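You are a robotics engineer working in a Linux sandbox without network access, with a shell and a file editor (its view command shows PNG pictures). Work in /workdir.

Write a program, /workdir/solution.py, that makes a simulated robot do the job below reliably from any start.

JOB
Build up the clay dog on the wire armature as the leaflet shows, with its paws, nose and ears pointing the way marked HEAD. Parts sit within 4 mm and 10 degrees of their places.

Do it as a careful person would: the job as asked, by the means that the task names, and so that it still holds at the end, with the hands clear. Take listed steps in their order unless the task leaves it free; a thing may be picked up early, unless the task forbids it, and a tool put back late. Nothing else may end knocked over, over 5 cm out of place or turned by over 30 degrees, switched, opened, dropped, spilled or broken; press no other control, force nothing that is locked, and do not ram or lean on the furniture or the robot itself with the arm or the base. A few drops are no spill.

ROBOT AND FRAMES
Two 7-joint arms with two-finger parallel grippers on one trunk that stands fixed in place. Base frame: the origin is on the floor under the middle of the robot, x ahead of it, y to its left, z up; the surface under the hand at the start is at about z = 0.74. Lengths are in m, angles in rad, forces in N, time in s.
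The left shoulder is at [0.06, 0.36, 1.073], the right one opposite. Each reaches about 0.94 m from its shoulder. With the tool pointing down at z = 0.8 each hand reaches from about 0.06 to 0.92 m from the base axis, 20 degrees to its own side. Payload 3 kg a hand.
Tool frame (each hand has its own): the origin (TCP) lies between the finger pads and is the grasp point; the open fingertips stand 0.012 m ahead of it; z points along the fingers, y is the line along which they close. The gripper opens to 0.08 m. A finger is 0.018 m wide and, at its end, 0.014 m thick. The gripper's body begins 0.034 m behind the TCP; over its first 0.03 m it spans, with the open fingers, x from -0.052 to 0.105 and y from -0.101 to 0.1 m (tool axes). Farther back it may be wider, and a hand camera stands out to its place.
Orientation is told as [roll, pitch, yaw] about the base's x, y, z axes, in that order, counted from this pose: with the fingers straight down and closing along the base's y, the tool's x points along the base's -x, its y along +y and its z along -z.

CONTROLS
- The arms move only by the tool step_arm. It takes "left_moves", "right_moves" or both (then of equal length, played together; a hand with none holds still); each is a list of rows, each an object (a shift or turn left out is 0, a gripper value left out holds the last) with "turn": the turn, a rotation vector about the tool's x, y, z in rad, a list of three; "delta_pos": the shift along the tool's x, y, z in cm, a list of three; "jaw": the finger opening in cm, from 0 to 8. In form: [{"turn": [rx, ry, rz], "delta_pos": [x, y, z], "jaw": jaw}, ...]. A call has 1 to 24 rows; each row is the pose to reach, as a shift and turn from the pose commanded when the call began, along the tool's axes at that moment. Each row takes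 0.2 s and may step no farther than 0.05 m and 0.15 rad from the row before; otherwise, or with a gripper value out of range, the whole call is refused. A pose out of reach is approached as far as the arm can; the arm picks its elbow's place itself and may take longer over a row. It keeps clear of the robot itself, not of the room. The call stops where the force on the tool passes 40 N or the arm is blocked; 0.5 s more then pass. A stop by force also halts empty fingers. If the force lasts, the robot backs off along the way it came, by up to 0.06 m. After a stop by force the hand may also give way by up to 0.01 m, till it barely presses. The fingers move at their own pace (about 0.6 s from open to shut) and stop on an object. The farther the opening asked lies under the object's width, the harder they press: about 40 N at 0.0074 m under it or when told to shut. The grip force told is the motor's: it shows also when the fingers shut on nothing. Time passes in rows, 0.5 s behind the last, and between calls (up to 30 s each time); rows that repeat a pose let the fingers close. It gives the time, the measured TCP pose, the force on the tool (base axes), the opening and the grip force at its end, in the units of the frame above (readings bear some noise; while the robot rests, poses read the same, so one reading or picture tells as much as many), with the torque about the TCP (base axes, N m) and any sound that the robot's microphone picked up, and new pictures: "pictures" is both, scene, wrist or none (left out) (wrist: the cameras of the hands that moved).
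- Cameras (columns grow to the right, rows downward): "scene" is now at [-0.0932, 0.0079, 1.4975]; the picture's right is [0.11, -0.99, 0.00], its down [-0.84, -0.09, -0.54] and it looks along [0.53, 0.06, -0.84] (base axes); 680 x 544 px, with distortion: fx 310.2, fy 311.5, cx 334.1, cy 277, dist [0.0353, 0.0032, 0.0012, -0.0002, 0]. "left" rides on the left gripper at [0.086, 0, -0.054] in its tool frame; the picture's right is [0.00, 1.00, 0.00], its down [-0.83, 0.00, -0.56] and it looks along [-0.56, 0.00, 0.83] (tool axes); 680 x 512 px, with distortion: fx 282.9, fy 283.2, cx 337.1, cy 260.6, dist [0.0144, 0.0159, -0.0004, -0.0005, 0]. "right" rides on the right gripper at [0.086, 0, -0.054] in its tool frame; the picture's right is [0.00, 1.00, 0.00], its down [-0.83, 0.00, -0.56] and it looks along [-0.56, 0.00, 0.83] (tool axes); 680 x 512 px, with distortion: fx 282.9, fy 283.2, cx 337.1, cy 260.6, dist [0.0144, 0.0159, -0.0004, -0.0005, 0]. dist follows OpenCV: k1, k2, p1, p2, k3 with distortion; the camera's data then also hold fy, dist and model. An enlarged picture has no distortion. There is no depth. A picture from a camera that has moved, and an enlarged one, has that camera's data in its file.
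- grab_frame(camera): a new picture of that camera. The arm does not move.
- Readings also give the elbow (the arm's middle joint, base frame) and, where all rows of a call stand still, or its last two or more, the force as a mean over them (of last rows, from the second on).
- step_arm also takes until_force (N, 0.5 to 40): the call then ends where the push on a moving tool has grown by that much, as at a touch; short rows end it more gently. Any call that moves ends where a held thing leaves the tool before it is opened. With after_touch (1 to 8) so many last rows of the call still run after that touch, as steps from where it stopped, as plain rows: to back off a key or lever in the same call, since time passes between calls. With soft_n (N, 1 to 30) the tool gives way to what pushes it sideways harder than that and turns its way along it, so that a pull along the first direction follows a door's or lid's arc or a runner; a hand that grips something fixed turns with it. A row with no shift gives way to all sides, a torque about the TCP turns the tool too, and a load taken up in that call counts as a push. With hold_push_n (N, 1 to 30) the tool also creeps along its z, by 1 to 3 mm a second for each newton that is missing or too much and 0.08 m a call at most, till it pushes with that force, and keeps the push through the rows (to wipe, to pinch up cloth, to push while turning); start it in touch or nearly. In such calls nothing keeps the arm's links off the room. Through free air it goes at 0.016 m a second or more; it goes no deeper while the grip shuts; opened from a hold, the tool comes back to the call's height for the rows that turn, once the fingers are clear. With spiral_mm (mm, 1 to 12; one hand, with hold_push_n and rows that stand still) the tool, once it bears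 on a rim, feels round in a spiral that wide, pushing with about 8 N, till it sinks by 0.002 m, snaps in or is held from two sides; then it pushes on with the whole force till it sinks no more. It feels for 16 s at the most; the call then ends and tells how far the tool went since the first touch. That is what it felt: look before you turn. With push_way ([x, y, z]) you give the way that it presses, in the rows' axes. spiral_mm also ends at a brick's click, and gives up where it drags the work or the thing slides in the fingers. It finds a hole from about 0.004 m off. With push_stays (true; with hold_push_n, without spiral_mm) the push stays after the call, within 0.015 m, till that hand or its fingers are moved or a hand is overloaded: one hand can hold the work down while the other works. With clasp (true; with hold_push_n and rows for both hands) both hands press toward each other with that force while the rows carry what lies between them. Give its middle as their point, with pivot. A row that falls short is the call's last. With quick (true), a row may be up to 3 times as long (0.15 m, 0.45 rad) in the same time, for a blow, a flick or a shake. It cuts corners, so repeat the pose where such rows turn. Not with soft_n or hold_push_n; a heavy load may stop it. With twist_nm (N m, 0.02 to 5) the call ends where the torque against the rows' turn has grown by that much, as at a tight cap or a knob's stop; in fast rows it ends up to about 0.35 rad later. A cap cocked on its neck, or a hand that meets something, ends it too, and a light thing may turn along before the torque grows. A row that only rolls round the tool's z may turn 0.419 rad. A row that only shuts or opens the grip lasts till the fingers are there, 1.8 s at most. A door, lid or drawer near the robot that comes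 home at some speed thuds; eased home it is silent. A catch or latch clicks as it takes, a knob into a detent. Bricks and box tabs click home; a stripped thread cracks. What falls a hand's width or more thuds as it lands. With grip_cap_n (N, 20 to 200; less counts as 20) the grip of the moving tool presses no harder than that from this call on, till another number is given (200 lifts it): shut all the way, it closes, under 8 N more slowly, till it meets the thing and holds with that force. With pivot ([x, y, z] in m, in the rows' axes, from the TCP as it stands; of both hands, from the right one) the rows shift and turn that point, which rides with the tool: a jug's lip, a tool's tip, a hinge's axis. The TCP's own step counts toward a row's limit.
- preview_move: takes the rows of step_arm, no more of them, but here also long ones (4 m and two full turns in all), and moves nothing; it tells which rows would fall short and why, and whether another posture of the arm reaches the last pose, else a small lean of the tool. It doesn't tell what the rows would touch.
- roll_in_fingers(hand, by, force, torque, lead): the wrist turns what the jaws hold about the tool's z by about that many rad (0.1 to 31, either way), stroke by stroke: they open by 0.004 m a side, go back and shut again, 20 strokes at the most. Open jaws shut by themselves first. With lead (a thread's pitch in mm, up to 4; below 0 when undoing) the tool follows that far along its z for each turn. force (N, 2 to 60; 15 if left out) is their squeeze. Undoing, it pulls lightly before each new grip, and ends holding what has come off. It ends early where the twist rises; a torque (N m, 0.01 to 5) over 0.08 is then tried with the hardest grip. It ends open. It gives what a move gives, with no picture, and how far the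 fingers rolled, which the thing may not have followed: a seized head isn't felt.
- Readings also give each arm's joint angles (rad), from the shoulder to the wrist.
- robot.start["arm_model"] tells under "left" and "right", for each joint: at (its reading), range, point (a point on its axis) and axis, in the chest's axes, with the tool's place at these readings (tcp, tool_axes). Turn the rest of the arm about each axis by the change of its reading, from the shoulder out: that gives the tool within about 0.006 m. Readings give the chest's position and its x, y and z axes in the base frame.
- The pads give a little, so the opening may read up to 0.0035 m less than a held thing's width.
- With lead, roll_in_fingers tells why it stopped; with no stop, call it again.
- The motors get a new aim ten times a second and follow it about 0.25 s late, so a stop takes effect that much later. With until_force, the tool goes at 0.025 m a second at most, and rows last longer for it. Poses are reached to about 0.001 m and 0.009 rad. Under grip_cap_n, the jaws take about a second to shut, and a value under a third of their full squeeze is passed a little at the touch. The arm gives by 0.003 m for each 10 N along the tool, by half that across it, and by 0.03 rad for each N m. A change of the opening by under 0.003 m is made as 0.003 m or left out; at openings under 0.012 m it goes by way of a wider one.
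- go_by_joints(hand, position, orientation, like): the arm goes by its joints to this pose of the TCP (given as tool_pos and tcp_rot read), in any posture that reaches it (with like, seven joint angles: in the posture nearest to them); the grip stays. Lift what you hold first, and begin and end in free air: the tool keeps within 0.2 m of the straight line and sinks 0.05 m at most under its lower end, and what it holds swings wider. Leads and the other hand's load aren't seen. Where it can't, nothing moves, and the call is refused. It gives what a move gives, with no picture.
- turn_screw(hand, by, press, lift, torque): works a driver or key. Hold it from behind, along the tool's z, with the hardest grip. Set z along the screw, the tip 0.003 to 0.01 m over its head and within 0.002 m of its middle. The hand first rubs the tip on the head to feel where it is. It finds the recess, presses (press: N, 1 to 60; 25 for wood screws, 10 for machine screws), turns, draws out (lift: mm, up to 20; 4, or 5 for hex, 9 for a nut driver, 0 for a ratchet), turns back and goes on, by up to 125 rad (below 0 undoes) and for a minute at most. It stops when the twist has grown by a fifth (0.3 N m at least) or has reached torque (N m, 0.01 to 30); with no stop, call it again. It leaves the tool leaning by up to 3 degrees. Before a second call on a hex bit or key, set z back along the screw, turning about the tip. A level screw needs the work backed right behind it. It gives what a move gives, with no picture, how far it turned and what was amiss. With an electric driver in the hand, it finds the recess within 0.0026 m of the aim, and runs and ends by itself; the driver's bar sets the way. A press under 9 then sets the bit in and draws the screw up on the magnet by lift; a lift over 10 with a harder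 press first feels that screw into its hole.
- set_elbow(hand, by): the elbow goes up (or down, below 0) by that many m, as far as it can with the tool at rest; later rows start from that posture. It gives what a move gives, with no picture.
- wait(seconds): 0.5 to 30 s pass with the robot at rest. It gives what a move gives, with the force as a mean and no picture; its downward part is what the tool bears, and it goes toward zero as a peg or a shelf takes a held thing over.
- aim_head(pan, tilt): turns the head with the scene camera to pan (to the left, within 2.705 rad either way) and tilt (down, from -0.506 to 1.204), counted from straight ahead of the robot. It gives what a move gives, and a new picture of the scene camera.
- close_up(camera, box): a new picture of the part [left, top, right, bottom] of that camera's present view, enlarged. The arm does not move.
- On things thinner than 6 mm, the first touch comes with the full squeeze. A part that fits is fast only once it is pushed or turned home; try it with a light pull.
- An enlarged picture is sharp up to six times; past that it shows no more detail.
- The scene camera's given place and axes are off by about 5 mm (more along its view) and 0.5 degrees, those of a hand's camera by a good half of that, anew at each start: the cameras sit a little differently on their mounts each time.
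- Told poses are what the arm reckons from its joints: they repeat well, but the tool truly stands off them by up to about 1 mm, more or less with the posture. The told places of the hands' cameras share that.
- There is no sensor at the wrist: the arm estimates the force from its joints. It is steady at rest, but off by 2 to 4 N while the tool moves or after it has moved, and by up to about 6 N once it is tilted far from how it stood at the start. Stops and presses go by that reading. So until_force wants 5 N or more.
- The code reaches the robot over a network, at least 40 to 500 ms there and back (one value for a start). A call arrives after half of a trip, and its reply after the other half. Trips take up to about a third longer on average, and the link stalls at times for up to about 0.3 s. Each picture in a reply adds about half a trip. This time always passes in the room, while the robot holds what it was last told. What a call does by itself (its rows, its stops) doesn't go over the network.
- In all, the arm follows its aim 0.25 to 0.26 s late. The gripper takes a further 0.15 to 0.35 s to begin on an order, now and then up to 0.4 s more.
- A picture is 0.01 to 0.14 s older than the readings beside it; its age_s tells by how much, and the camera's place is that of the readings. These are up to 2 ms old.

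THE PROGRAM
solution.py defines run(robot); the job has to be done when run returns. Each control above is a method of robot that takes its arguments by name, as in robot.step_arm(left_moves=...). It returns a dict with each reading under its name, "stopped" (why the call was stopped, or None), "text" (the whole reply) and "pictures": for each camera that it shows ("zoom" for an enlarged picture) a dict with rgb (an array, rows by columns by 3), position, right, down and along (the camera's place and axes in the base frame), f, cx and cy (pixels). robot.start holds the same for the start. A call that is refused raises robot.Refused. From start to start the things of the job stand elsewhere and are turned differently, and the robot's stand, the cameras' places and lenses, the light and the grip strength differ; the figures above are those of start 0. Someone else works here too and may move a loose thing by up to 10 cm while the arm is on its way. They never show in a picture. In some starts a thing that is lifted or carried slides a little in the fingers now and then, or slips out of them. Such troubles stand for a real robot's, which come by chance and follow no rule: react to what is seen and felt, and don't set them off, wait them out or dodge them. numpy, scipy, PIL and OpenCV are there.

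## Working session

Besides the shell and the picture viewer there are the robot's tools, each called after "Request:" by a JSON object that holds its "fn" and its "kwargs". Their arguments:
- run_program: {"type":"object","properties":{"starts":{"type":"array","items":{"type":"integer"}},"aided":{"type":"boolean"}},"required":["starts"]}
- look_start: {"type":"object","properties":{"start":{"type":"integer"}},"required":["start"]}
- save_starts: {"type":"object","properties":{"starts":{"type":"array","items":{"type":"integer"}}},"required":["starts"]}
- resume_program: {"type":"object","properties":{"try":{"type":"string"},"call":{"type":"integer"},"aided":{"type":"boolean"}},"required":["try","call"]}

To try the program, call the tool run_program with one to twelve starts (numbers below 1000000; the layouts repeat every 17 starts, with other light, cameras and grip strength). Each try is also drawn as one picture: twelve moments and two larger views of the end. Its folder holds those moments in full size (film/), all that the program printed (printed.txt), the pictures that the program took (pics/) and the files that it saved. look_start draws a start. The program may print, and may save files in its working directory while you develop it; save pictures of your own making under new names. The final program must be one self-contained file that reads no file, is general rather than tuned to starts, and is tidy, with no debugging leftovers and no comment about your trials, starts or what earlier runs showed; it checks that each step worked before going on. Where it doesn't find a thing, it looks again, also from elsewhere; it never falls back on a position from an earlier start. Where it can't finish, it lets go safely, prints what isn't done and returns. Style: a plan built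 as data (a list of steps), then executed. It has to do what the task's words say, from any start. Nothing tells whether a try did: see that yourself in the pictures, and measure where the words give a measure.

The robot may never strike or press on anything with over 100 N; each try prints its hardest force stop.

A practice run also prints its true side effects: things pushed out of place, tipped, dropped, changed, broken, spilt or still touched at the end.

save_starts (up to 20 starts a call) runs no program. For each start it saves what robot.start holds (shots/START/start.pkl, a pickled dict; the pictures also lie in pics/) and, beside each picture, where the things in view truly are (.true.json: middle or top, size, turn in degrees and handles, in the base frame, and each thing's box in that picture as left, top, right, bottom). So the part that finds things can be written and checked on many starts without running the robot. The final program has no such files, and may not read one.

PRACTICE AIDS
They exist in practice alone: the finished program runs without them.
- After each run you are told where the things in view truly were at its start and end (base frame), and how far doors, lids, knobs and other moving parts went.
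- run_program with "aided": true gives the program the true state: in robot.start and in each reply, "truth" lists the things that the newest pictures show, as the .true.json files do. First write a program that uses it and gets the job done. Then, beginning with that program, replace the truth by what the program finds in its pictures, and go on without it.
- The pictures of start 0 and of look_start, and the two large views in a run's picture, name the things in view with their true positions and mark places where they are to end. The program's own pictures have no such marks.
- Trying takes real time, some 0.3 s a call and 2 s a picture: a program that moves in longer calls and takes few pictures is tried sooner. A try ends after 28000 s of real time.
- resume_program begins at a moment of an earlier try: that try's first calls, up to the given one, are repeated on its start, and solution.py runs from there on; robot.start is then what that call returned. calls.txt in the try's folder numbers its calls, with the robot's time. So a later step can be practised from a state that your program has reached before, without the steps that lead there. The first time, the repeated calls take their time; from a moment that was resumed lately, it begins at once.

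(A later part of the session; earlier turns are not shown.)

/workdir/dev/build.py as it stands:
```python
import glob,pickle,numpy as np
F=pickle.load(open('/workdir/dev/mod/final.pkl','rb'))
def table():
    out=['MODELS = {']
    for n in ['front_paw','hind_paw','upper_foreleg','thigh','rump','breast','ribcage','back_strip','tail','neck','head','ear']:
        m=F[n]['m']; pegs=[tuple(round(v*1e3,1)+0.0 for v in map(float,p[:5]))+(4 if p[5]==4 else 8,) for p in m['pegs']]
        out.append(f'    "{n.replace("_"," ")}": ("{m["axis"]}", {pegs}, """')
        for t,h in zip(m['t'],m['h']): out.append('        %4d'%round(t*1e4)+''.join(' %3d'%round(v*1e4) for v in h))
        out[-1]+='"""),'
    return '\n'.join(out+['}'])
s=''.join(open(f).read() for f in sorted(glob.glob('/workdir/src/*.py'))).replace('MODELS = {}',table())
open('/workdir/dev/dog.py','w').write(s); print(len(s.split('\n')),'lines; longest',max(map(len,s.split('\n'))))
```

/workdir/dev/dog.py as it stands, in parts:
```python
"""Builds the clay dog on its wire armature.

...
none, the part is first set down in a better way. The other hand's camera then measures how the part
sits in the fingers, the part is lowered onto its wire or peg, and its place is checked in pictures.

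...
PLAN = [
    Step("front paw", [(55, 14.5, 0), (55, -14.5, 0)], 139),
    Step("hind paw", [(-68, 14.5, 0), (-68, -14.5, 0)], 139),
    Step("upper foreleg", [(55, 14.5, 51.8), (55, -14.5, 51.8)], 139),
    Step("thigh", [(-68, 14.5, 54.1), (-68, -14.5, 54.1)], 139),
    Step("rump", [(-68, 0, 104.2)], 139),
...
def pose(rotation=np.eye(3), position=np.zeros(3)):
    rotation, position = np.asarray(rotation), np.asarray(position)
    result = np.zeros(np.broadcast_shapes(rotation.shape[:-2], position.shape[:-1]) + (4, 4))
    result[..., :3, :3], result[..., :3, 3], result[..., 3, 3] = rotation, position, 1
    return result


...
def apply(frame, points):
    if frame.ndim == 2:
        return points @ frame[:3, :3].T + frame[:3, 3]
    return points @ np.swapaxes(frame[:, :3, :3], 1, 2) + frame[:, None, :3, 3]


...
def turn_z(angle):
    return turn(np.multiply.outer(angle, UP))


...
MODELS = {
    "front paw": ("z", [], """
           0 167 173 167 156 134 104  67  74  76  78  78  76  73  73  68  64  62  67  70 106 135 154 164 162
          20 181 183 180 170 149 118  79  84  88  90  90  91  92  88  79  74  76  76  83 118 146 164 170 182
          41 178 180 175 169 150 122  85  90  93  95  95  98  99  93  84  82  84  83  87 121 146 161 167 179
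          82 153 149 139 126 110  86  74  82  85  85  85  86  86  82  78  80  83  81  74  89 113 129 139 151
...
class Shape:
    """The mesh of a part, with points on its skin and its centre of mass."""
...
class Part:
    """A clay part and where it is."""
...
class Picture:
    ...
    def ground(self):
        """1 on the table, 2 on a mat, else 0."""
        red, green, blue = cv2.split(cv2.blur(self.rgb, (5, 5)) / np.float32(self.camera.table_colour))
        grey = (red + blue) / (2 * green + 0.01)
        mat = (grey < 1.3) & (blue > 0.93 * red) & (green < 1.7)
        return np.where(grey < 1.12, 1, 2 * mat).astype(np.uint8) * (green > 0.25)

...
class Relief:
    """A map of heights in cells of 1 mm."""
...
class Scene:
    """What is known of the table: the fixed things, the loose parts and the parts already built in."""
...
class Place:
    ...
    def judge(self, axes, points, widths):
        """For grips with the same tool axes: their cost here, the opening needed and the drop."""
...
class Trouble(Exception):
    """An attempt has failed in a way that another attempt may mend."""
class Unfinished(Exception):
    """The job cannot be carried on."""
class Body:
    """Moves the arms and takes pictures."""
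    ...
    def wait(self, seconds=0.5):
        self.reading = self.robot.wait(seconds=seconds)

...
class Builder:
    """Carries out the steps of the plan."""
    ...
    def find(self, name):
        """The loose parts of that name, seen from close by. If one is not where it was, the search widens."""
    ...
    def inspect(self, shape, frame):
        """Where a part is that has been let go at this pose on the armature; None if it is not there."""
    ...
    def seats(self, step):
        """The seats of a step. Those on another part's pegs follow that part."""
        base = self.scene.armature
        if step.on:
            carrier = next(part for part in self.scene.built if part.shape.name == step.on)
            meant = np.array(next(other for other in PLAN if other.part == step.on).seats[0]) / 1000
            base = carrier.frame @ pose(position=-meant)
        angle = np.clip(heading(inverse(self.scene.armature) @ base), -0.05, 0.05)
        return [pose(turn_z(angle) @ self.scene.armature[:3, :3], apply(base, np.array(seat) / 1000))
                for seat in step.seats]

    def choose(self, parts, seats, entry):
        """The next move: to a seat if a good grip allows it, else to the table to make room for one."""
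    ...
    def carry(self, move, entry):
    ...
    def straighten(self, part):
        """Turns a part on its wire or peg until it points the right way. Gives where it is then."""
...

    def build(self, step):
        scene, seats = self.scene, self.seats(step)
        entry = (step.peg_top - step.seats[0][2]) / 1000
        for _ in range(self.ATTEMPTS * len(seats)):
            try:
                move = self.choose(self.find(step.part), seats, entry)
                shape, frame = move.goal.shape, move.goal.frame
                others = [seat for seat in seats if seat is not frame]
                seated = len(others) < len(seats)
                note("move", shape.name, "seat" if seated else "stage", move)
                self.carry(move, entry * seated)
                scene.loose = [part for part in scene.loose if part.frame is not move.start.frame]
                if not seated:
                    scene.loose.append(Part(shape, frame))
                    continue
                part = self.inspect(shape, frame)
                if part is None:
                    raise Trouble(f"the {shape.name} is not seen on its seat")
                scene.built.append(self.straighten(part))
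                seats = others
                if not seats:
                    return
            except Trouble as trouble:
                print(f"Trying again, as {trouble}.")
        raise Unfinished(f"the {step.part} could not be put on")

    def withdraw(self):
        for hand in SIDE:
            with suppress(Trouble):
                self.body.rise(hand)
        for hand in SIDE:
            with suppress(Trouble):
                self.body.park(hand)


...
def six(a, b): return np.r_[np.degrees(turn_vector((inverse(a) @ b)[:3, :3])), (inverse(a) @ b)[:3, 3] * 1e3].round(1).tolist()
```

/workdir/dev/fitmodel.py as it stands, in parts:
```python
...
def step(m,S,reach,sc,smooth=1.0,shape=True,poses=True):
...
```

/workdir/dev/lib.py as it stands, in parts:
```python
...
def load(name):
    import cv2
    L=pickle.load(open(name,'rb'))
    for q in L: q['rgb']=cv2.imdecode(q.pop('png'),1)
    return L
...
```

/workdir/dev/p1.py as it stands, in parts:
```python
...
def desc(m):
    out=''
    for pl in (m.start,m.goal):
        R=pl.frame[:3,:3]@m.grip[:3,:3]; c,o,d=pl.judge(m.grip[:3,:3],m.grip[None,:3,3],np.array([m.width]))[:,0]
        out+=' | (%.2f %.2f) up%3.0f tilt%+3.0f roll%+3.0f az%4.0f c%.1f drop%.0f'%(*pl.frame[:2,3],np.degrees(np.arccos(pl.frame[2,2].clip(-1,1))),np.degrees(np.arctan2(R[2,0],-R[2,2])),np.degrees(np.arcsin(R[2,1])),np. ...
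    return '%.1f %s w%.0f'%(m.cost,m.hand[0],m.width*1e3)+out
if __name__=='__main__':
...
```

```bash
sleep 45; cat /tmp/o1.txt /tmp/o2.txt | cut -c1-190
```

```text
102
 ribcage       STAGE  6.8s 7.1 l w60 | (0.39 -0.14) up 66 tilt+47 roll +5 az 176 c0.0 drop0 | (0.33 0.09) up 85 tilt-28 roll -5 az 177 c0.0 drop0
 ribcage       seat   0.4s 7.8 l w46 | (0.33 0.09) up 85 tilt+55 roll +1 az  57 c0.0 drop0 | (0.50 0.00) up  0 tilt-30 roll +0 az -90 c1.7 drop7
 ear           STAGE  3.6s 6.2 l w15 | (0.39 0.35) up100 tilt-19 roll -9 az 179 c0.0 drop0 | (0.36 0.34) up 98 tilt-22 roll +7 az 179 c0.0 drop0
 ear           seat  11.5s 12.1 r w14 | (0.36 0.34) up 98 tilt+53 roll +7 az 179 c0.0 drop0 | (0.49 0.07) up  0 tilt-45 roll +0 az -22 c1.4 drop3
 cpu 63.947681524
107
 front paw     STAGE  5.4s 2.0 l w16 | (0.69 0.17) up  0 tilt-15 roll +0 az -21 c0.0 drop0 | (0.58 -0.18) up  0 tilt-15 roll +0 az -21 c0.0 drop0
 front paw     seat   1.9s 4.4 r w17 | (0.58 -0.18) up  0 tilt+45 roll +0 az  17 c0.0 drop0 | (0.54 0.16) up  0 tilt+45 roll +0 az 157 c0.1 drop0
 hind paw      STAGE  6.6s 6.3 l w25 | (0.39 -0.26) up 91 tilt+46 roll +2 az-173 c0.0 drop0 | (0.58 -0.18) up  0 tilt-45 roll +0 az   9 c0.0 drop0
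 hind paw      seat   2.2s 6.1 r w24 | (0.58 -0.18) up  0 tilt+45 roll +0 az -21 c0.0 drop0 | (0.56 0.03) up  0 tilt+45 roll +0 az -30 c0.1 drop1
 !! no grip was found on the thigh 2.791848575000003
 cpu 114.942961354
105
 hind paw      STAGE  9.7s 1.7 r w25 | (0.44 -0.17) up  0 tilt+15 roll +0 az  65 c0.0 drop0 | (0.40 0.08) up  0 tilt+15 roll +0 az  65 c0.0 drop0
 hind paw      seat   2.8s 8.1 r w16 | (0.40 0.08) up  0 tilt+30 roll +0 az 170 c0.0 drop0 | (0.56 -0.12) up  0 tilt+30 roll +0 az -75 c2.5 drop10
 !! no grip was found on the ear 4.110648403999988
 cpu 174.344428687
116
 front paw     STAGE 14.1s 1.2 r w16 | (0.42 0.15) up  0 tilt+15 roll -0 az 135 c0.0 drop0 | (0.51 -0.29) up  0 tilt+15 roll +0 az -45 c0.0 drop0
 front paw     seat   2.4s 6.5 l w16 | (0.51 -0.29) up  0 tilt+30 roll +0 az 150 c0.0 drop0 | (0.56 0.11) up  0 tilt+30 roll +0 az  53 c2.5 drop10
 hind paw      STAGE  7.2s 1.8 r w25 | (0.64 0.07) up  1 tilt-14 roll -0 az 157 c0.0 drop0 | (0.50 -0.29) up  0 tilt-15 roll +0 az 157 c0.0 drop0
 hind paw      seat   2.2s 6.0 r w25 | (0.50 -0.29) up  0 tilt+45 roll +0 az 150 c0.0 drop0 | (0.56 -0.02) up  0 tilt+45 roll +0 az  -7 c0.0 drop0
 cpu 242.310454092
113
 hind paw      seat   2.7s 7.4 r w16 | (0.49 -0.26) up  0 tilt+30 roll +0 az  81 c0.0 drop0 | (0.66 -0.02) up  0 tilt+30 roll +0 az -75 c2.5 drop10
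 thigh         STAGE  6.1s 7.4 r w51 | (0.64 -0.33) up 87 tilt-26 roll-11 az 178 c2.2 drop0 | (0.52 0.17) up 80 tilt+15 roll -3 az  93 c0.0 drop0
 thigh         seat   0.4s 8.7 r w39 | (0.52 0.17) up 80 tilt+50 roll +0 az 176 c0.0 drop0 | (0.63 -0.02) up  0 tilt-30 roll +0 az 165 c2.5 drop10
 cpu 49.895150572
110
 front paw     STAGE 40.3s 4.0 l w16 | (0.31 0.39) up  0 tilt+45 roll -0 az -25 c0.0 drop0 | (0.65 0.11) up  0 tilt+45 roll +0 az 110 c0.0 drop0
 front paw     STAGE 72.4s 4.5 r w16 | (0.34 0.00) up  0 tilt-30 roll -0 az 149 c0.0 drop0 | (0.35 -0.44) up  0 tilt-30 roll +0 az 149 c0.0 drop0
 front paw     STAGE 33.6s 3.9 r w17 | (0.35 -0.44) up  0 tilt+15 roll +0 az  81 c0.0 drop0 | (0.65 0.12) up  0 tilt+15 roll +0 az 126 c0.0 drop0
 front paw     seat   2.0s 8.4 l w17 | (0.65 0.12) up  0 tilt+45 roll +0 az 126 c0.0 drop0 | (0.49 0.11) up  0 tilt+45 roll +0 az 180 c0.7 drop0
 head          STAGE 194.2s 8.8 l w39 | (0.49 0.45) up 95 tilt-18 roll -4 az -71 c0.0 drop0 | (0.39 -0.26) up 61 tilt +6 roll+21 az 106 c0.0 drop0
 head          seat   0.7s 7.3 r w69 | (0.39 -0.26) up 61 tilt-31 roll +1 az  64 c0.0 drop0 | (0.50 0.12) up  0 tilt+30 roll +0 az-165 c0.0 drop0
 !! no grip was found on the ear 41.48341801599997
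 cpu 472.602021402
112
 front paw     seat   3.0s 8.4 r w17 | (0.36 0.31) up  0 tilt+45 roll +0 az -77 c0.0 drop0 | (0.54 0.05) up  0 tilt+45 roll +0 az 157 c1.5 drop6
 cpu 521.258292645
```

```bash
cd /workdir && df -h . | tail -1 && du -sh runs && python3 - <<'E'
def sub(f,a,b):
    s=open(f).read(); assert s.count(a)==1,(f,a,s.count(a)); open(f,'w').write(s.replace(a,b))
f='src/p_build.py'
sub(f,'''"""The seats of a step. Those on another part's pegs follow that part."""''','''"""The seats of a step that are still empty. Those on another part's pegs follow that part."""''')
sub(f,'''        return [pose(turn_z(angle) @ self.scene.armature[:3, :3], apply(base, np.array(seat) / 1000))
                for seat in step.seats]
''','''        return [pose(turn_z(angle) @ self.scene.armature[:3, :3], spot) for spot in apply(base, np.array(step.seats) / 1000)
                if not any(part.shape.name == step.part and np.linalg.norm(part.frame[:3, 3] - spot) < 0.01
                           for part in self.scene.built)]
''')
s=open(f).read()
a=s.index('    def build(self, step)'); b=s.index('    def withdraw')
s=s[:a]+'''    def attempt(self, step):
        """Makes one move toward a step of the plan."""
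        scene, seats = self.scene, self.seats(step)
        entry = (step.peg_top - step.seats[0][2]) / 1000
        move = self.choose(self.find(step.part), seats, entry)
        shape, frame = move.goal.shape, move.goal.frame
        seated = any(seat is frame for seat in seats)
        note("move", shape.name, "seat" if seated else "stage", move)
        self.carry(move, entry if seated else 0)
        scene.loose = [part for part in scene.loose if part.frame is not move.start.frame]
        if not seated:
            scene.loose.append(Part(shape, frame))
            return
        part = self.inspect(shape, frame)
        if part is None:
            raise Trouble(f"the {shape.name} is not seen on its seat")
        scene.built.append(self.straighten(part))

    def build(self, step):
        for _ in range(self.ATTEMPTS * len(step.seats)):
            try:
                self.attempt(step)
            except Trouble as trouble:
                print(f"Trying again, as {trouble}.")
            if not self.seats(step):
                return
        raise Unfinished(f"the {step.part} could not be put on")

'''+s[b:]
open(f,'w').write(s)
E
python3 dev/build.py
cat > dev/wrap.py <<'E'
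"""dev only: runs dog.py with logging, recording and state snapshots"""
import sys,os,time,pickle,copy,traceback,resource,importlib
os.environ['OMP_NUM_THREADS']=os.environ['OPENBLAS_NUM_THREADS']='1'
import dog
from dog import *
cv2.setNumThreads(1)
np.set_printoptions(precision=1,suppress=True,linewidth=200)
def slim(r):
    r=dict(r); r['pictures']={k:{a:b for a,b in p.items() if a!='rgb'} for k,p in (r.get('pictures') or {}).items()}; return r
class Rec:
    def __init__(s,rb):
        s.rb=rb; s.start=rb.start; s.Refused=rb.Refused; s.f=open('rec.pkl','wb'); s.n=0; s.t=0; s.put(('start',{},slim(rb.start)))
    def put(s,x): pickle.dump(x,s.f); s.f.flush()
    def __getattr__(s,name):
        def call(**kw):
            s.n+=1
            try: r=getattr(s.rb,name)(**kw)
            except s.rb.Refused as e: s.put((name,kw,str(e))); dog.note('  refused',name,str(e)[:100]); raise
            s.t=r.get('time_s',s.t); s.put((name,kw,slim(r)))
            if r.get('stopped') or 'thud' in r['text']: dog.note('  STOP',name,str(r.get('stopped'))[:110],'THUD' if 'thud' in r['text'] else '')
            return r
        return call
def desc(m):
    out=''
    for pl in (m.start,m.goal):
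        R=pl.frame[:3,:3]@m.grip[:3,:3]; c,o,d=pl.judge(m.grip[:3,:3],m.grip[None,:3,3],np.array([m.width]))[:,0]
        out+=' | (%.3f %.3f) up%3.0f tilt%+3.0f roll%+3.0f az%4.0f c%.1f drop%.0f'%(*pl.frame[:2,3],np.degrees(np.arccos(pl.frame[2,2].clip(-1,1))),np.degrees(np.arctan2(R[2,0],-R[2,2])),np.degrees(np.arcsin(R[2,1])),np.degrees(np.arctan2(-R[0,1],R[1,1])),c,d*1e3)
    return '%.1f %s w%.0f'%(m.cost,m.hand[0],m.width*1e3)+out
def freeze(B):
    S=B.scene; f=lambda L:[(p.shape.name,p.frame,p.match) for p in L]
    d={k:v for k,v in S.__dict__.items() if k not in('shapes','loose','built','ground')}
    return dict(d=d,loose=f(S.loose),built=f(S.built),cams=copy.deepcopy(B.body.cameras),arms=B.body.arms,offsets=dict(B.offsets),shunned=list(B.shunned))
def thaw(z,ground,B=None,shapes={}):
    if not shapes: shapes.update({n:Shape(n) for n in MODELS})
    if B is None: B=Builder.__new__(Builder); B.body=Body.__new__(Body)
    B.shapes=shapes; S=Scene.__new__(Scene); S.__dict__.update(z['d']); S.shapes=shapes; S.ground=Relief(ground)
    S.loose,S.built=[[Part(shapes[n],F,m) for n,F,m in z[k]] for k in('loose','built')]
    B.scene=S; B.body.cameras=z['cams']; B.body.arms=z['arms']; B.offsets=z['offsets']; B.shunned=z['shunned']; return B
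def read(name):
    L=[]
    with open(name,'rb') as f:
        while True:
            try: L.append(pickle.load(f))
            except Exception: return L
def state(run,call):
    L=[z for z in read(run+'/states.pkl') if z[0]<=call]; return L[-1],np.load(run+'/ground.npz')['g']
def main(robot,resume=None,until=None):
    r=Rec(robot); log=open('log.txt','w'); t0=time.time()
    def note(*a):
        print('%d %.0fs c%.0f'%(r.n,r.t,time.process_time()),*[desc(x) if isinstance(x,Move) else x for x in a],file=log,flush=True)
    dog.note=note
    import builtins
    def pr(*a): note('PRINT',*a); builtins.print(r.n,*a)
    dog.print=pr
    sf=open('states.pkl','wb'); att=Builder.attempt
    def attempt(B,step):
        if not os.path.exists('ground.npz'): np.savez_compressed('ground.npz',g=B.scene.ground.heights); note('armature',six(pose(turn_z(np.pi/2)),B.scene.armature),{h:v*1e3 for h,v in B.offsets.items()},len(B.scene.loose))
        pickle.dump((r.n,step.part,freeze(B)),sf); sf.flush()
        if step.part==until: raise Unfinished('dev stop')
        note('ATTEMPT',step.part); att(B,step)
    Builder.attempt=attempt
    if resume:
        (n,part,z),g=state(*resume)
        def init(B,rb):
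            B.body=Body.__new__(Body); B.body.robot=rb; B.body.reading=rb.wait(seconds=.5); B.body.parked=set(); thaw(z,g,B)
        Builder.__init__=init; Builder.map_table=lambda B:None
        k=[s.part for s in PLAN].index(part); build=Builder.build
        Builder.build=lambda B,step:build(B,step) if PLAN.index(step)>=k else None
    try: dog.run(r)
    except Exception: note(traceback.format_exc()); print(traceback.format_exc()[-900:])
    print('calls',r.n,'sim %.0f cpu %.0f real %.0f rss %d'%(r.t,time.process_time(),time.time()-t0,resource.getrusage(0).ru_maxrss/1e3))
E
cat > solution.py <<'E'
import sys; sys.path.insert(0,'/workdir/dev')
import wrap
def run(robot): wrap.main(robot)
E
```

```text
/dev/vda        252G  4.0G   78G   5% /
1.8G	runs
1706 lines; longest 161
```

Request:
{"fn": "run_program", "kwargs": {"starts": [108,112], "aided": true}}

```text
start 108: the program ran to its end; ended at 2424 s after 1341 calls; force stops 0; side effects: none; picture: runs/014_start108/film.png
truly, at the start (base frame, m): clay front paw middle [0.228, -0.145, 0.766], turned -37.0 degrees; clay front paw middle [0.315, 0.356, 0.766], turned -8.0 degrees; clay hind paw middle [0.477, -0.347, 0.779], turned 63.0 degrees; clay hind paw middle [0.412, -0.385, 0.779], turned -33.0 degrees; clay upper foreleg middle [0.557, 0.138, 0.776], turned -94.0 degrees; clay upper foreleg middle [0.233, 0.063, 0.764], turned 53.0 degrees; clay thigh middle [0.36, -0.434, 0.765], turned 75.0 degrees; clay thigh middle [0.423, -0.467, 0.765], turned -94.0 degrees; clay breast middle [0.458, 0.149, 0.788], turned -92.0 degrees; clay rump middle [0.601, -0.086, 0.771], turned 38.0 degrees; clay ribcage middle [0.622, -0.288, 0.773], turned 147.0 degrees; clay back strip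 middle [0.553, -0.401, 0.76], turned 8.0 degrees; clay neck middle [0.42, 0.285, 0.782], turned -73.0 degrees; clay tail middle [0.307, -0.365, 0.782], turned 77.0 degrees; clay head middle [0.328, -0.041, 0.759], turned 79.0 degrees; clay ear middle [0.493, 0.266, 0.767], turned -9.0 degrees
truly, at the end (base frame, m): clay front paw middle [0.435, 0.009, 0.794], turned -90.0 degrees; clay hind paw middle [0.436, -0.118, 0.795], turned -87.0 degrees; clay hind paw middle [0.463, -0.118, 0.795], turned -92.0 degrees; clay upper foreleg middle [0.436, 0.003, 0.844], turned -88.0 degrees; clay thigh middle [0.436, -0.115, 0.847], turned -91.0 degrees; clay thigh middle [0.464, -0.115, 0.847], turned -91.0 degrees; clay breast middle [0.449, 0.01, 0.904], turned -89.0 degrees; clay rump middle [0.449, -0.119, 0.903], turned -90.0 degrees; clay ribcage middle [0.42, 0.502, 0.773], turned 69.0 degrees; clay back strip middle [0.553, -0.401, 0.76], turned 8.0 degrees; clay neck middle [0.42, 0.285, 0.782], turned -73.0 degrees; clay tail middle [0.307, -0.365, 0.782], turned 77.0 degrees; clay head middle [0.328, -0.041, 0.759], turned 79.0 degrees; clay ear middle [0.493, 0.266, 0.767], turned -9.0 degrees; clay ear middle [0.558, 0.225, 0.767], turned -146.0 degrees
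215 Trying again, as the left arm found no way.
275 Trying again, as the front paw sits badly in the fingers.
371 Trying again, as the right hand did not get there: out of reach.
390 Trying again, as the left hand did not get there: out of reach.
409 Trying again, as the right hand did not get there: out of reach.
1088 Trying again, as the ribcage slipped.
1275 Trying again, as the right hand did not get there: out of reach.
1295 Trying again, as the right hand did not get there: out of reach.
1340 Stopped, as the ribcage could not be put on. Not done: ribcage, back strip, tail, neck, head, ear.
calls 1341 sim 2424 cpu 209 real 1646 rss 305

start 112: the program ran to its end; ended at 2924 s after 1584 calls; force stops 0; side effects: none; picture: runs/014_start112/film.png
truly, at the start (base frame, m): clay front paw middle [0.341, 0.157, 0.766], turned -173.0 degrees; clay front paw middle [0.355, 0.307, 0.766], turned 35.0 degrees; clay hind paw middle [0.363, -0.192, 0.767], turned -84.0 degrees; clay hind paw middle [0.481, -0.324, 0.779], turned -107.0 degrees; clay upper foreleg middle [0.342, -0.063, 0.764], turned 165.0 degrees; clay upper foreleg middle [0.648, 0.366, 0.776], turned -174.0 degrees; clay thigh middle [0.411, -0.126, 0.765], turned 17.0 degrees; clay thigh middle [0.596, -0.406, 0.765], turned 59.0 degrees; clay breast middle [0.438, 0.061, 0.776], turned 120.0 degrees; clay rump middle [0.554, -0.281, 0.783], turned -2.0 degrees; clay ribcage middle [0.645, -0.201, 0.785], turned 136.0 degrees; clay back strip middle [0.719, -0.317, 0.748], turned 125.0 degrees; clay neck middle [0.51, 0.323, 0.782], turned 93.0 degrees; clay tail middle [0.648, -0.129, 0.77], turned 124.0 degrees; clay head middle [0.344, 0.09, 0.759], turned 50.0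 degrees; clay ear middle [0.688, 0.201, 0.755], turned -171.0 degrees
truly, at the end (base frame, m): clay front paw middle [0.536, 0.06, 0.794], turned -89.0 degrees; clay hind paw middle [0.535, -0.069, 0.795], turned -88.0 degrees; clay hind paw middle [0.564, -0.069, 0.795], turned -87.0 degrees; clay upper foreleg middle [0.535, 0.053, 0.844], turned -90.0 degrees; clay thigh middle [0.564, -0.065, 0.847], turned -91.0 degrees; clay thigh middle [0.535, -0.065, 0.847], turned -90.0 degrees; clay breast middle [0.55, 0.059, 0.904], turned -91.0 degrees; clay rump middle [0.55, -0.068, 0.903], turned -91.0 degrees; clay ribcage middle [0.551, -0.006, 0.895], turned -90.0 degrees; clay back strip middle [0.55, -0.015, 0.928], turned -89.0 degrees; clay neck middle [0.55, 0.067, 0.95], turned -91.0 degrees; clay tail middle [0.55, -0.084, 0.95], turned -92.0 degrees; clay head middle [0.551, 0.091, 0.983], turned -92.0 degrees; clay ear middle [0.561, 0.07, 1.008], turned -92.0 degrees; clay ear middle [0.54, 0.07, 1.008], turned -87.0 degrees
1322 Trying again, as the left hand did not get there: stopped in row 2 (left hand): the arm was blocked (forearm on something outside); the commanded pose is now the measured one.
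1344 Trying again, as the left hand did not get there: stopped in row 2 (left hand): the arm was blocked (forearm on something outside); the commanded pose is now the measured one.
1366 Trying again, as the left hand did not get there: stopped in row 2 (left hand): the arm was blocked (forearm on something outside); the commanded pose is now the measured one.
1388 Trying again, as the left hand did not get there: stopped in row 3 (left hand): the arm was blocked (forearm on something outside); the commanded pose is now the measured one.
1583 The dog is built.
calls 1584 sim 2924 cpu 106 real 1930 rss 374
```

View /workdir/runs/014_start112/film.png

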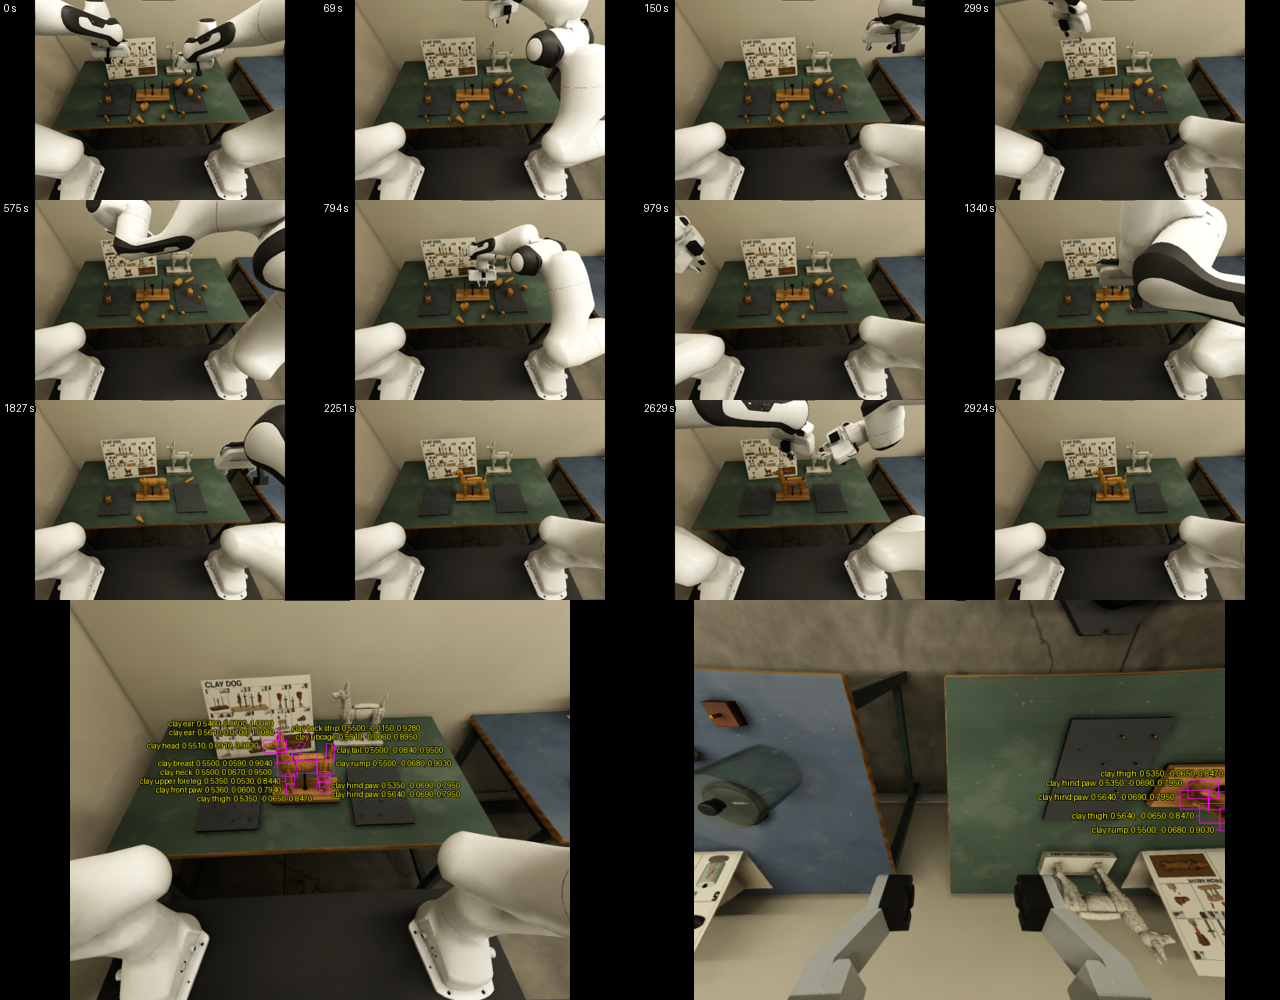

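```bash
cd /workdir && grep -v -e ATTEMPT -e ' hover' runs/014_start112/log.txt | cut -c1-210
```

```text
175 272s c14 armature [0.0, 0.0, -0.0, -0.7, -549.8, 768.0] {'left': array([ 0.3, -0. , -0. ]), 'right': array([-0.5,  0. ,  0. ])} 17
208 338s c26 move front paw seat 4.2 l w16 | (0.337 0.156) up  0 tilt+45 roll -0 az -39 c0.0 drop0 | (0.564 0.054) up  0 tilt+45 roll +0 az  45 c0.3 drop1
216 366s c26 grasp 15.8 15.0 [-0.0, -0.3, -0.2, 0.0, -0.3, -0.9]
228 388s c26 measure front paw left [-0.1, 0.2, -0.8, -0.6, 0.1, -1.0] 0.92
233 404s c26  peck 9.8 None [1.6, -1.5, 2.7]
235 410s c26  down 0 [0.1, 0.1, -0.4, 0.7, 0.2, -1.3] None [2.5, 1.9, 5.3]
255 446s c26 inspect front paw [0.0, -0.1, 4.4, 0.0, 0.1, 0.4] 0.67
271 474s c30 move front paw seat 8.2 r w17 | (0.358 0.308) up  0 tilt+45 roll -0 az -61 c0.0 drop0 | (0.535 0.054) up  0 tilt+45 roll +0 az 172 c2.6 drop11
279 496s c30 grasp 17.3 16.6 [-0.2, -0.2, 0.2, -0.2, 0.3, 0.1]
291 518s c30 measure front paw right [0.3, -0.9, -1.2, 1.1, 0.4, -0.5] 0.88
296 529s c30  peck 10.0 None [3.6, 3.3, -1.3]
298 535s c30  down 10 [-0.1, 0.0, -0.2, -0.3, 0.3, 0.4] None [1.8, 3.1, 1.0]
318 566s c30 inspect front paw [0.0, 0.0, 9.4, 0.5, -0.6, 0.6] 0.72
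326 587s c32 grasp 16.4 15.4 [-0.1, 0.1, -0.0, 0.3, -0.4, 0.3]
347 622s c32 inspect front paw [-0.0, 0.0, 5.1, 0.3, 0.4, -0.0] 0.71
355 644s c34 grasp 16.4 15.5 [0.0, -0.1, 0.1, -0.6, 0.1, 0.5]
376 678s c34 inspect front paw [0.1, -0.1, 1.9, 0.1, -0.2, -0.0] 0.73
408 730s c40 move hind paw seat 4.0 r w25 | (0.480 -0.325) up  0 tilt+45 roll -0 az -19 c0.0 drop0 | (0.564 -0.069) up  0 tilt+45 roll +0 az  -0 c0.0 drop0
416 753s c40 grasp 25.1 24.0 [-0.2, 0.1, -0.1, 0.3, 0.0, -0.2]
428 775s c40 measure hind paw right [-1.0, 0.4, 0.2, -0.4, -0.8, -0.9] 0.88
433 789s c40  peck 9.0 None [0.6, -0.7, -1.7]
435 796s c40  down 2 [0.2, -0.1, 0.3, 0.2, -0.7, -0.0] None [0.8, -2.5, -2.0]
455 829s c40 inspect hind paw [-0.1, -0.0, 1.6, -0.5, -0.3, 0.6] 0.67
471 854s c43 move hind paw seat 6.0 l w25 | (0.363 -0.193) up  0 tilt+45 roll -0 az-175 c0.0 drop0 | (0.535 -0.069) up  0 tilt+45 roll +0 az 180 c0.0 drop0
479 875s c43 grasp 25.1 24.0 [-0.1, -0.5, 0.5, -0.1, -0.3, -0.1]
491 897s c43 measure hind paw left [-0.5, -0.6, -0.1, 0.3, -0.8, -0.8] 0.91
496 911s c43  peck 9.0 None [0.6, 1.1, -0.7]
498 918s c43  down 0 [-0.1, 0.1, -0.2, 1.3, -0.0, -0.8] None [1.3, 1.3, 3.2]
518 952s c44 inspect hind paw [0.3, -0.2, -0.6, -0.4, 0.1, 0.5] 0.71
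550 1001s c50 move upper foreleg seat 3.3 l w31 | (0.343 -0.063) up  0 tilt+15 roll +0 az -98 c0.0 drop0 | (0.564 0.054) up  0 tilt+15 roll +0 az   7 c1.2 drop5
558 1025s c50 grasp 31.4 29.9 [0.3, 0.2, 0.0, 0.3, 0.2, 0.6]
570 1048s c50 measure upper foreleg left [-0.1, -0.8, 0.2, 0.5, 0.2, 0.6] 0.97
575 1063s c51  peck 8.7 None [1.5, -0.6, 0.3]
576 1067s c51  down 6 [-0.0, -0.2, -0.0, -0.6, 0.4, -0.4] None [1.7, -0.2, -0.1]
596 1100s c51 inspect upper foreleg [-0.0, -0.1, 0.1, -0.3, -0.2, 0.6] 0.83
612 1123s c53 move upper foreleg seat 4.4 l w31 | (0.649 0.365) up  0 tilt-15 roll +0 az -76 c0.0 drop0 | (0.535 0.054) up  0 tilt-15 roll +0 az   7 c1.9 drop5
619 1140s c53 grasp 31.4 29.9 [-0.2, -0.2, 0.1, 0.6, 0.3, 0.2]
631 1162s c53 measure upper foreleg left [0.1, -0.0, -0.2, -0.3, 0.7, 0.6] 0.97
636 1172s c54  peck 8.7 None [1.6, 1.2, -0.5]
637 1176s c54  down 6 [-0.1, 0.1, -0.2, -0.6, -0.0, -0.5] None [-0.1, 1.6, -0.2]
657 1208s c54 inspect upper foreleg [-0.2, -0.2, -0.2, -0.3, 0.4, 0.8] 0.82
689 1263s c58 move thigh seat 3.2 r w41 | (0.598 -0.403) up  0 tilt -0 roll -0 az -31 c0.0 drop0 | (0.535 -0.069) up  0 tilt +0 roll +0 az 180 c0.4 drop2
696 1284s c58 grasp 41.0 39.4 [-0.1, 0.1, 0.2, 0.1, -0.2, 0.5]
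708 1307s c58 measure thigh right [0.2, 0.6, 0.8, -0.1, -0.2, -0.0] 0.95
713 1317s c59  peck 9.3 None [1.4, -0.6, -2.0]
714 1321s c59  down 2 [-0.1, -0.0, -0.1, -0.3, 0.2, 0.2] None [1.4, -1.3, -1.8]
734 1357s c59 inspect thigh [0.1, 0.1, -0.6, -0.6, -0.1, 0.6] 0.78
750 1382s c61 move thigh seat 3.2 l w41 | (0.414 -0.126) up  0 tilt -0 roll -0 az -73 c0.0 drop0 | (0.564 -0.069) up  0 tilt +0 roll +0 az 180 c0.4 drop2
758 1403s c61 grasp 41.0 39.4 [-0.1, -0.2, -0.1, 0.2, -0.5, 0.3]
770 1425s c61 measure thigh left [0.0, 1.6, 0.3, -1.0, -0.4, 0.2] 0.95
775 1436s c61  peck 8.8 None [0.9, 0.3, 0.6]
776 1440s c61  down 2 [0.0, -0.0, 0.1, 0.2, -0.2, -0.2] None [0.9, 2.0, 0.5]
796 1472s c62 inspect thigh [0.2, 0.2, 0.2, -0.8, -0.0, 0.5] 0.7
812 1497s c64 move rump seat 2.5 r w55 | (0.554 -0.281) up  0 tilt+15 roll +0 az  88 c0.0 drop0 | (0.550 -0.069) up  0 tilt+15 roll +0 az  -0 c0.0 drop0
820 1516s c64 grasp 55.1 54.7 [0.1, 0.0, 0.0, -0.1, -0.1, -0.1]
832 1538s c64 measure rump right [-0.1, -0.1, 0.0, 0.1, -0.1, -1.2] 0.82
837 1549s c64  peck 8.5 None [1.8, -1.6, -2.4]
838 1551s c64  down 0 [0.1, 0.1, 0.1, 0.0, 0.4, -2.1] None [0.2, -2.8, 1.1]
858 1583s c65 inspect rump [0.7, -0.6, -1.0, 0.3, 0.5, 1.0] 0.66
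874 1608s c69 move breast seat 3.8 r w51 | (0.435 0.064) up  0 tilt+30 roll +0 az 127 c0.0 drop0 | (0.550 0.054) up  0 tilt+30 roll +0 az -83 c0.0 drop0
881 1626s c69 grasp 51.1 50.9 [-0.1, 0.2, 0.2, 0.7, -0.8, 0.2]
893 1648s c69 measure breast right [0.4, -0.2, -0.2, -0.7, 0.0, -0.7] 0.74
898 1659s c69  peck 9.2 None [1.7, -1.2, -3.1]
899 1661s c69  down 0 [-0.3, -0.1, -0.1, 0.7, 0.6, -1.2] None [0.4, -1.5, 0.2]
919 1694s c69 inspect breast [-0.1, 0.0, 0.1, -0.0, -0.6, 0.5] 0.7
935 1721s c71 move ribcage seat 1.2 r w48 | (0.651 -0.208) up  1 tilt -1 roll -1 az -43 c0.0 drop0 | (0.550 0.001) up  0 tilt +0 roll +0 az  90 c0.0 drop0
942 1739s c72 grasp 47.8 47.2 [0.2, 0.2, 0.0, -0.2, -0.1, -0.1]
954 1760s c72 measure ribcage right [1.2, 0.6, -0.3, -0.7, 0.8, -0.7] 0.95
959 1772s c72  peck 9.6 None [1.7, 0.8, -2.6]
960 1774s c72  down 0 [-0.0, 0.0, -0.4, -0.1, -0.6, -1.2] None [0.9, -1.5, -0.3]
980 1808s c72 inspect ribcage [-0.1, -1.6, 0.7, 0.7, -0.7, 0.5] 0.58
996 1836s c74 move back strip seat 4.9 r w27 | (0.718 -0.317) up  1 tilt+30 roll +1 az 133 c0.0 drop0 | (0.550 -0.015) up  0 tilt+30 roll +0 az -82 c0.0 drop0
1003 1853s c75 grasp 27.5 25.6 [0.2, 0.2, 0.1, 0.0, -0.1, 0.5]
1015 1875s c75 measure back strip right [0.6, -0.0, 6.2, 0.9, 1.1, 0.0] 0.91
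1020 1886s c75  peck 8.0 None [0.8, -0.6, -0.8]
1040 1920s c75 inspect back strip [-5.8, 0.6, 0.2, 0.3, -0.4, 0.2] 0.62
1056 1946s c77 move tail seat 1.8 r w11 | (0.650 -0.133) up  0 tilt+15 roll +0 az -56 c0.0 drop0 | (0.550 -0.081) up  0 tilt+15 roll +0 az  89 c0.0 drop0
1063 1963s c77 grasp 11.1 11.0 [0.1, 0.0, -0.3, -0.1, -0.2, 0.2]
1075 1984s c77 measure tail right [-0.2, 0.0, -0.2, -0.4, -0.1, -0.0] 0.97
1080 1996s c77  peck 8.4 None [-0.6, -0.2, -2.3]
1081 1998s c77  down 0 [0.1, 0.0, 0.2, 0.5, 0.6, -0.7] None [0.7, 0.9, 3.4]
1101 2030s c78 inspect tail [0.3, 0.2, -1.3, -0.5, 0.1, -0.0] 0.82
1117 2060s c80 move neck seat 1.8 l w33 | (0.510 0.327) up  0 tilt+15 roll +0 az  85 c0.0 drop0 | (0.550 0.062) up  0 tilt+15 roll +0 az -97 c0.0 drop0
1125 2081s c80 grasp 33.2 32.3 [-0.3, 0.0, -0.1, 0.0, -0.0, -0.0]
1137 2103s c80 measure neck left [0.8, -0.2, 0.3, -1.0, 0.1, -0.3] 0.95
1142 2115s c80  peck 8.8 None [0.5, 2.7, -0.6]
1143 2117s c80  down 0 [-0.1, -0.1, -0.1, 0.0, -0.1, -0.9] None [0.4, 3.0, 1.2]
1163 2149s c80 inspect neck [0.2, 0.1, -0.7, -0.6, 0.5, -0.0] 0.8
1179 2175s c83 move head seat 1.5 r w36 | (0.354 0.102) up  0 tilt -0 roll -0 az-130 c0.0 drop0 | (0.550 0.073) up  0 tilt +0 roll +0 az  89 c0.0 drop0
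1187 2197s c83 grasp 36.1 35.2 [0.1, 0.1, -0.1, 0.2, 0.6, 0.1]
1199 2217s c83 measure head right [0.0, -0.1, -0.6, -0.0, -0.0, -0.5] 0.9
1204 2230s c83  peck 8.5 None [1.2, -1.2, -1.9]
1205 2231s c83  down 0 [0.1, -0.1, -0.2, -0.1, 0.0, -0.3] None [2.2, 0.3, -0.5]
1225 2262s c84 inspect head [-0.2, 0.3, -0.4, 0.8, 0.0, -0.3] 0.76
1257 2313s c87 move ear seat 1.8 l w15 | (0.501 0.376) up  0 tilt+15 roll -0 az  48 c0.0 drop0 | (0.539 0.071) up  0 tilt+15 roll +0 az -61 c0.0 drop0
1264 2333s c87 grasp 14.6 13.4 [-0.3, -0.2, 0.0, 0.4, 0.2, -0.3]
1276 2356s c87 measure ear left [-0.3, 0.6, 1.6, -1.1, -0.5, -0.3] 0.99
1281 2369s c87  peck 8.8 None [0.3, 1.5, 1.3]
1282 2370s c87  down 0 [0.2, -0.1, 0.2, -0.5, 0.7, -1.0] None [-0.1, 1.0, 2.0]
1302 2402s c87 inspect ear [0.0, 0.6, -1.1, -0.2, 0.1, -0.0] 0.85
1318 2428s c89 move ear seat 6.6 l w10 | (0.688 0.200) up  0 tilt-15 roll +0 az -30 c0.0 drop0 | (0.560 0.070) up  0 tilt-15 roll +0 az  51 c0.7 drop0
1322 2439s c89   STOP step_arm stopped in row 2 (left hand): the arm was blocked (forearm on something outside); the commanded pose is now th 
1322 2439s c89 PRINT Trying again, as the left hand did not get there: stopped in row 2 (left hand): the arm was blocked (forearm on something outside); the commanded pose is now the measured one.
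1339 2467s c90 move ear seat 8.5 l w11 | (0.688 0.200) up  0 tilt+15 roll -0 az-135 c0.0 drop0 | (0.560 0.070) up  0 tilt+15 roll +0 az -54 c2.2 drop0
1344 2479s c90   STOP step_arm stopped in row 2 (left hand): the arm was blocked (forearm on something outside); the commanded pose is now th 
1344 2479s c90 PRINT Trying again, as the left hand did not get there: stopped in row 2 (left hand): the arm was blocked (forearm on something outside); the commanded pose is now the measured one.
1361 2508s c92 move ear seat 8.5 l w11 | (0.688 0.200) up  0 tilt-15 roll +0 az  44 c0.0 drop0 | (0.560 0.070) up  0 tilt-15 roll +0 az 126 c0.7 drop0
1366 2520s c92   STOP step_arm stopped in row 2 (left hand): the arm was blocked (forearm on something outside); the commanded pose is now th 
1366 2520s c92 PRINT Trying again, as the left hand did not get there: stopped in row 2 (left hand): the arm was blocked (forearm on something outside); the commanded pose is now the measured one.
1383 2551s c96 move ear stage 1.7 l w15 | (0.688 0.200) up  1 tilt -0 roll +1 az   6 c0.0 drop0 | (0.401 -0.105) up  0 tilt +0 roll +0 az   6 c0.0 drop0
1388 2566s c96   STOP step_arm stopped in row 3 (left hand): the arm was blocked (forearm on something outside); the commanded pose is now th 
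1388 2566s c96 PRINT Trying again, as the left hand did not get there: stopped in row 3 (left hand): the arm was blocked (forearm on something outside); the commanded pose is now the measured one.
1405 2596s c99 move ear stage 5.7 l w15 | (0.688 0.200) up  0 tilt+30 roll -0 az-173 c0.0 drop0 | (0.401 -0.105) up  0 tilt+30 roll +0 az-173 c0.0 drop0
1413 2619s c100 grasp 14.7 13.4 [0.1, -0.4, -0.1, 0.0, -0.1, -0.5]
1425 2640s c100 measure ear left [-0.3, 0.1, -1.7, 0.4, -0.2, -0.4] 0.99
1430 2654s c100   STOP step_arm stopped in row 3 (left hand): the force on the tool changed by as much as was asked; the commanded pose now li 
1430 2654s c100  peck -0.6 stopped in row 3 (left hand): the force  [1.2, 2.3, -1.1]
1450 2686s c101 move ear seat 1.7 l w15 | (0.402 -0.106) up  0 tilt +0 roll -0 az-120 c0.0 drop0 | (0.560 0.070) up  0 tilt +0 roll +0 az -39 c0.0 drop0
1458 2707s c101 grasp 14.9 13.9 [0.2, 0.4, -0.1, -0.1, 0.5, 0.5]
1470 2729s c102 measure ear left [-0.8, -0.2, 0.6, 0.9, 0.8, 0.0] 0.98
1475 2741s c102  peck 9.0 None [2.4, -0.1, 1.7]
1476 2742s c102  down 0 [-0.2, -0.3, -0.2, 0.1, -0.1, -0.7] None [0.5, 0.3, 3.1]
1496 2773s c102 inspect ear [-0.4, 0.4, 6.4, -0.5, 0.2, 0.0] 0.83
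1504 2790s c103 grasp 14.9 13.9 [0.0, 0.1, -0.3, 0.0, -0.1, -0.5]
1525 2822s c103 inspect ear [1.0, -0.0, -8.4, -0.7, 0.2, 0.0] 0.83
1533 2840s c104 grasp 15.5 14.6 [0.5, 0.1, -0.1, -0.1, 0.3, -0.2]
1554 2871s c105 inspect ear [-0.3, 0.2, 9.6, 0.1, -0.7, 0.0] 0.79
1562 2890s c106 grasp 14.8 14.1 [0.1, 0.3, 0.2, 0.3, -0.3, -0.2]
1583 2921s c106 inspect ear [0.4, 0.0, -7.8, 0.2, -0.3, -0.1] 0.81
1583 2921s c106 PRINT The dog is built.
```

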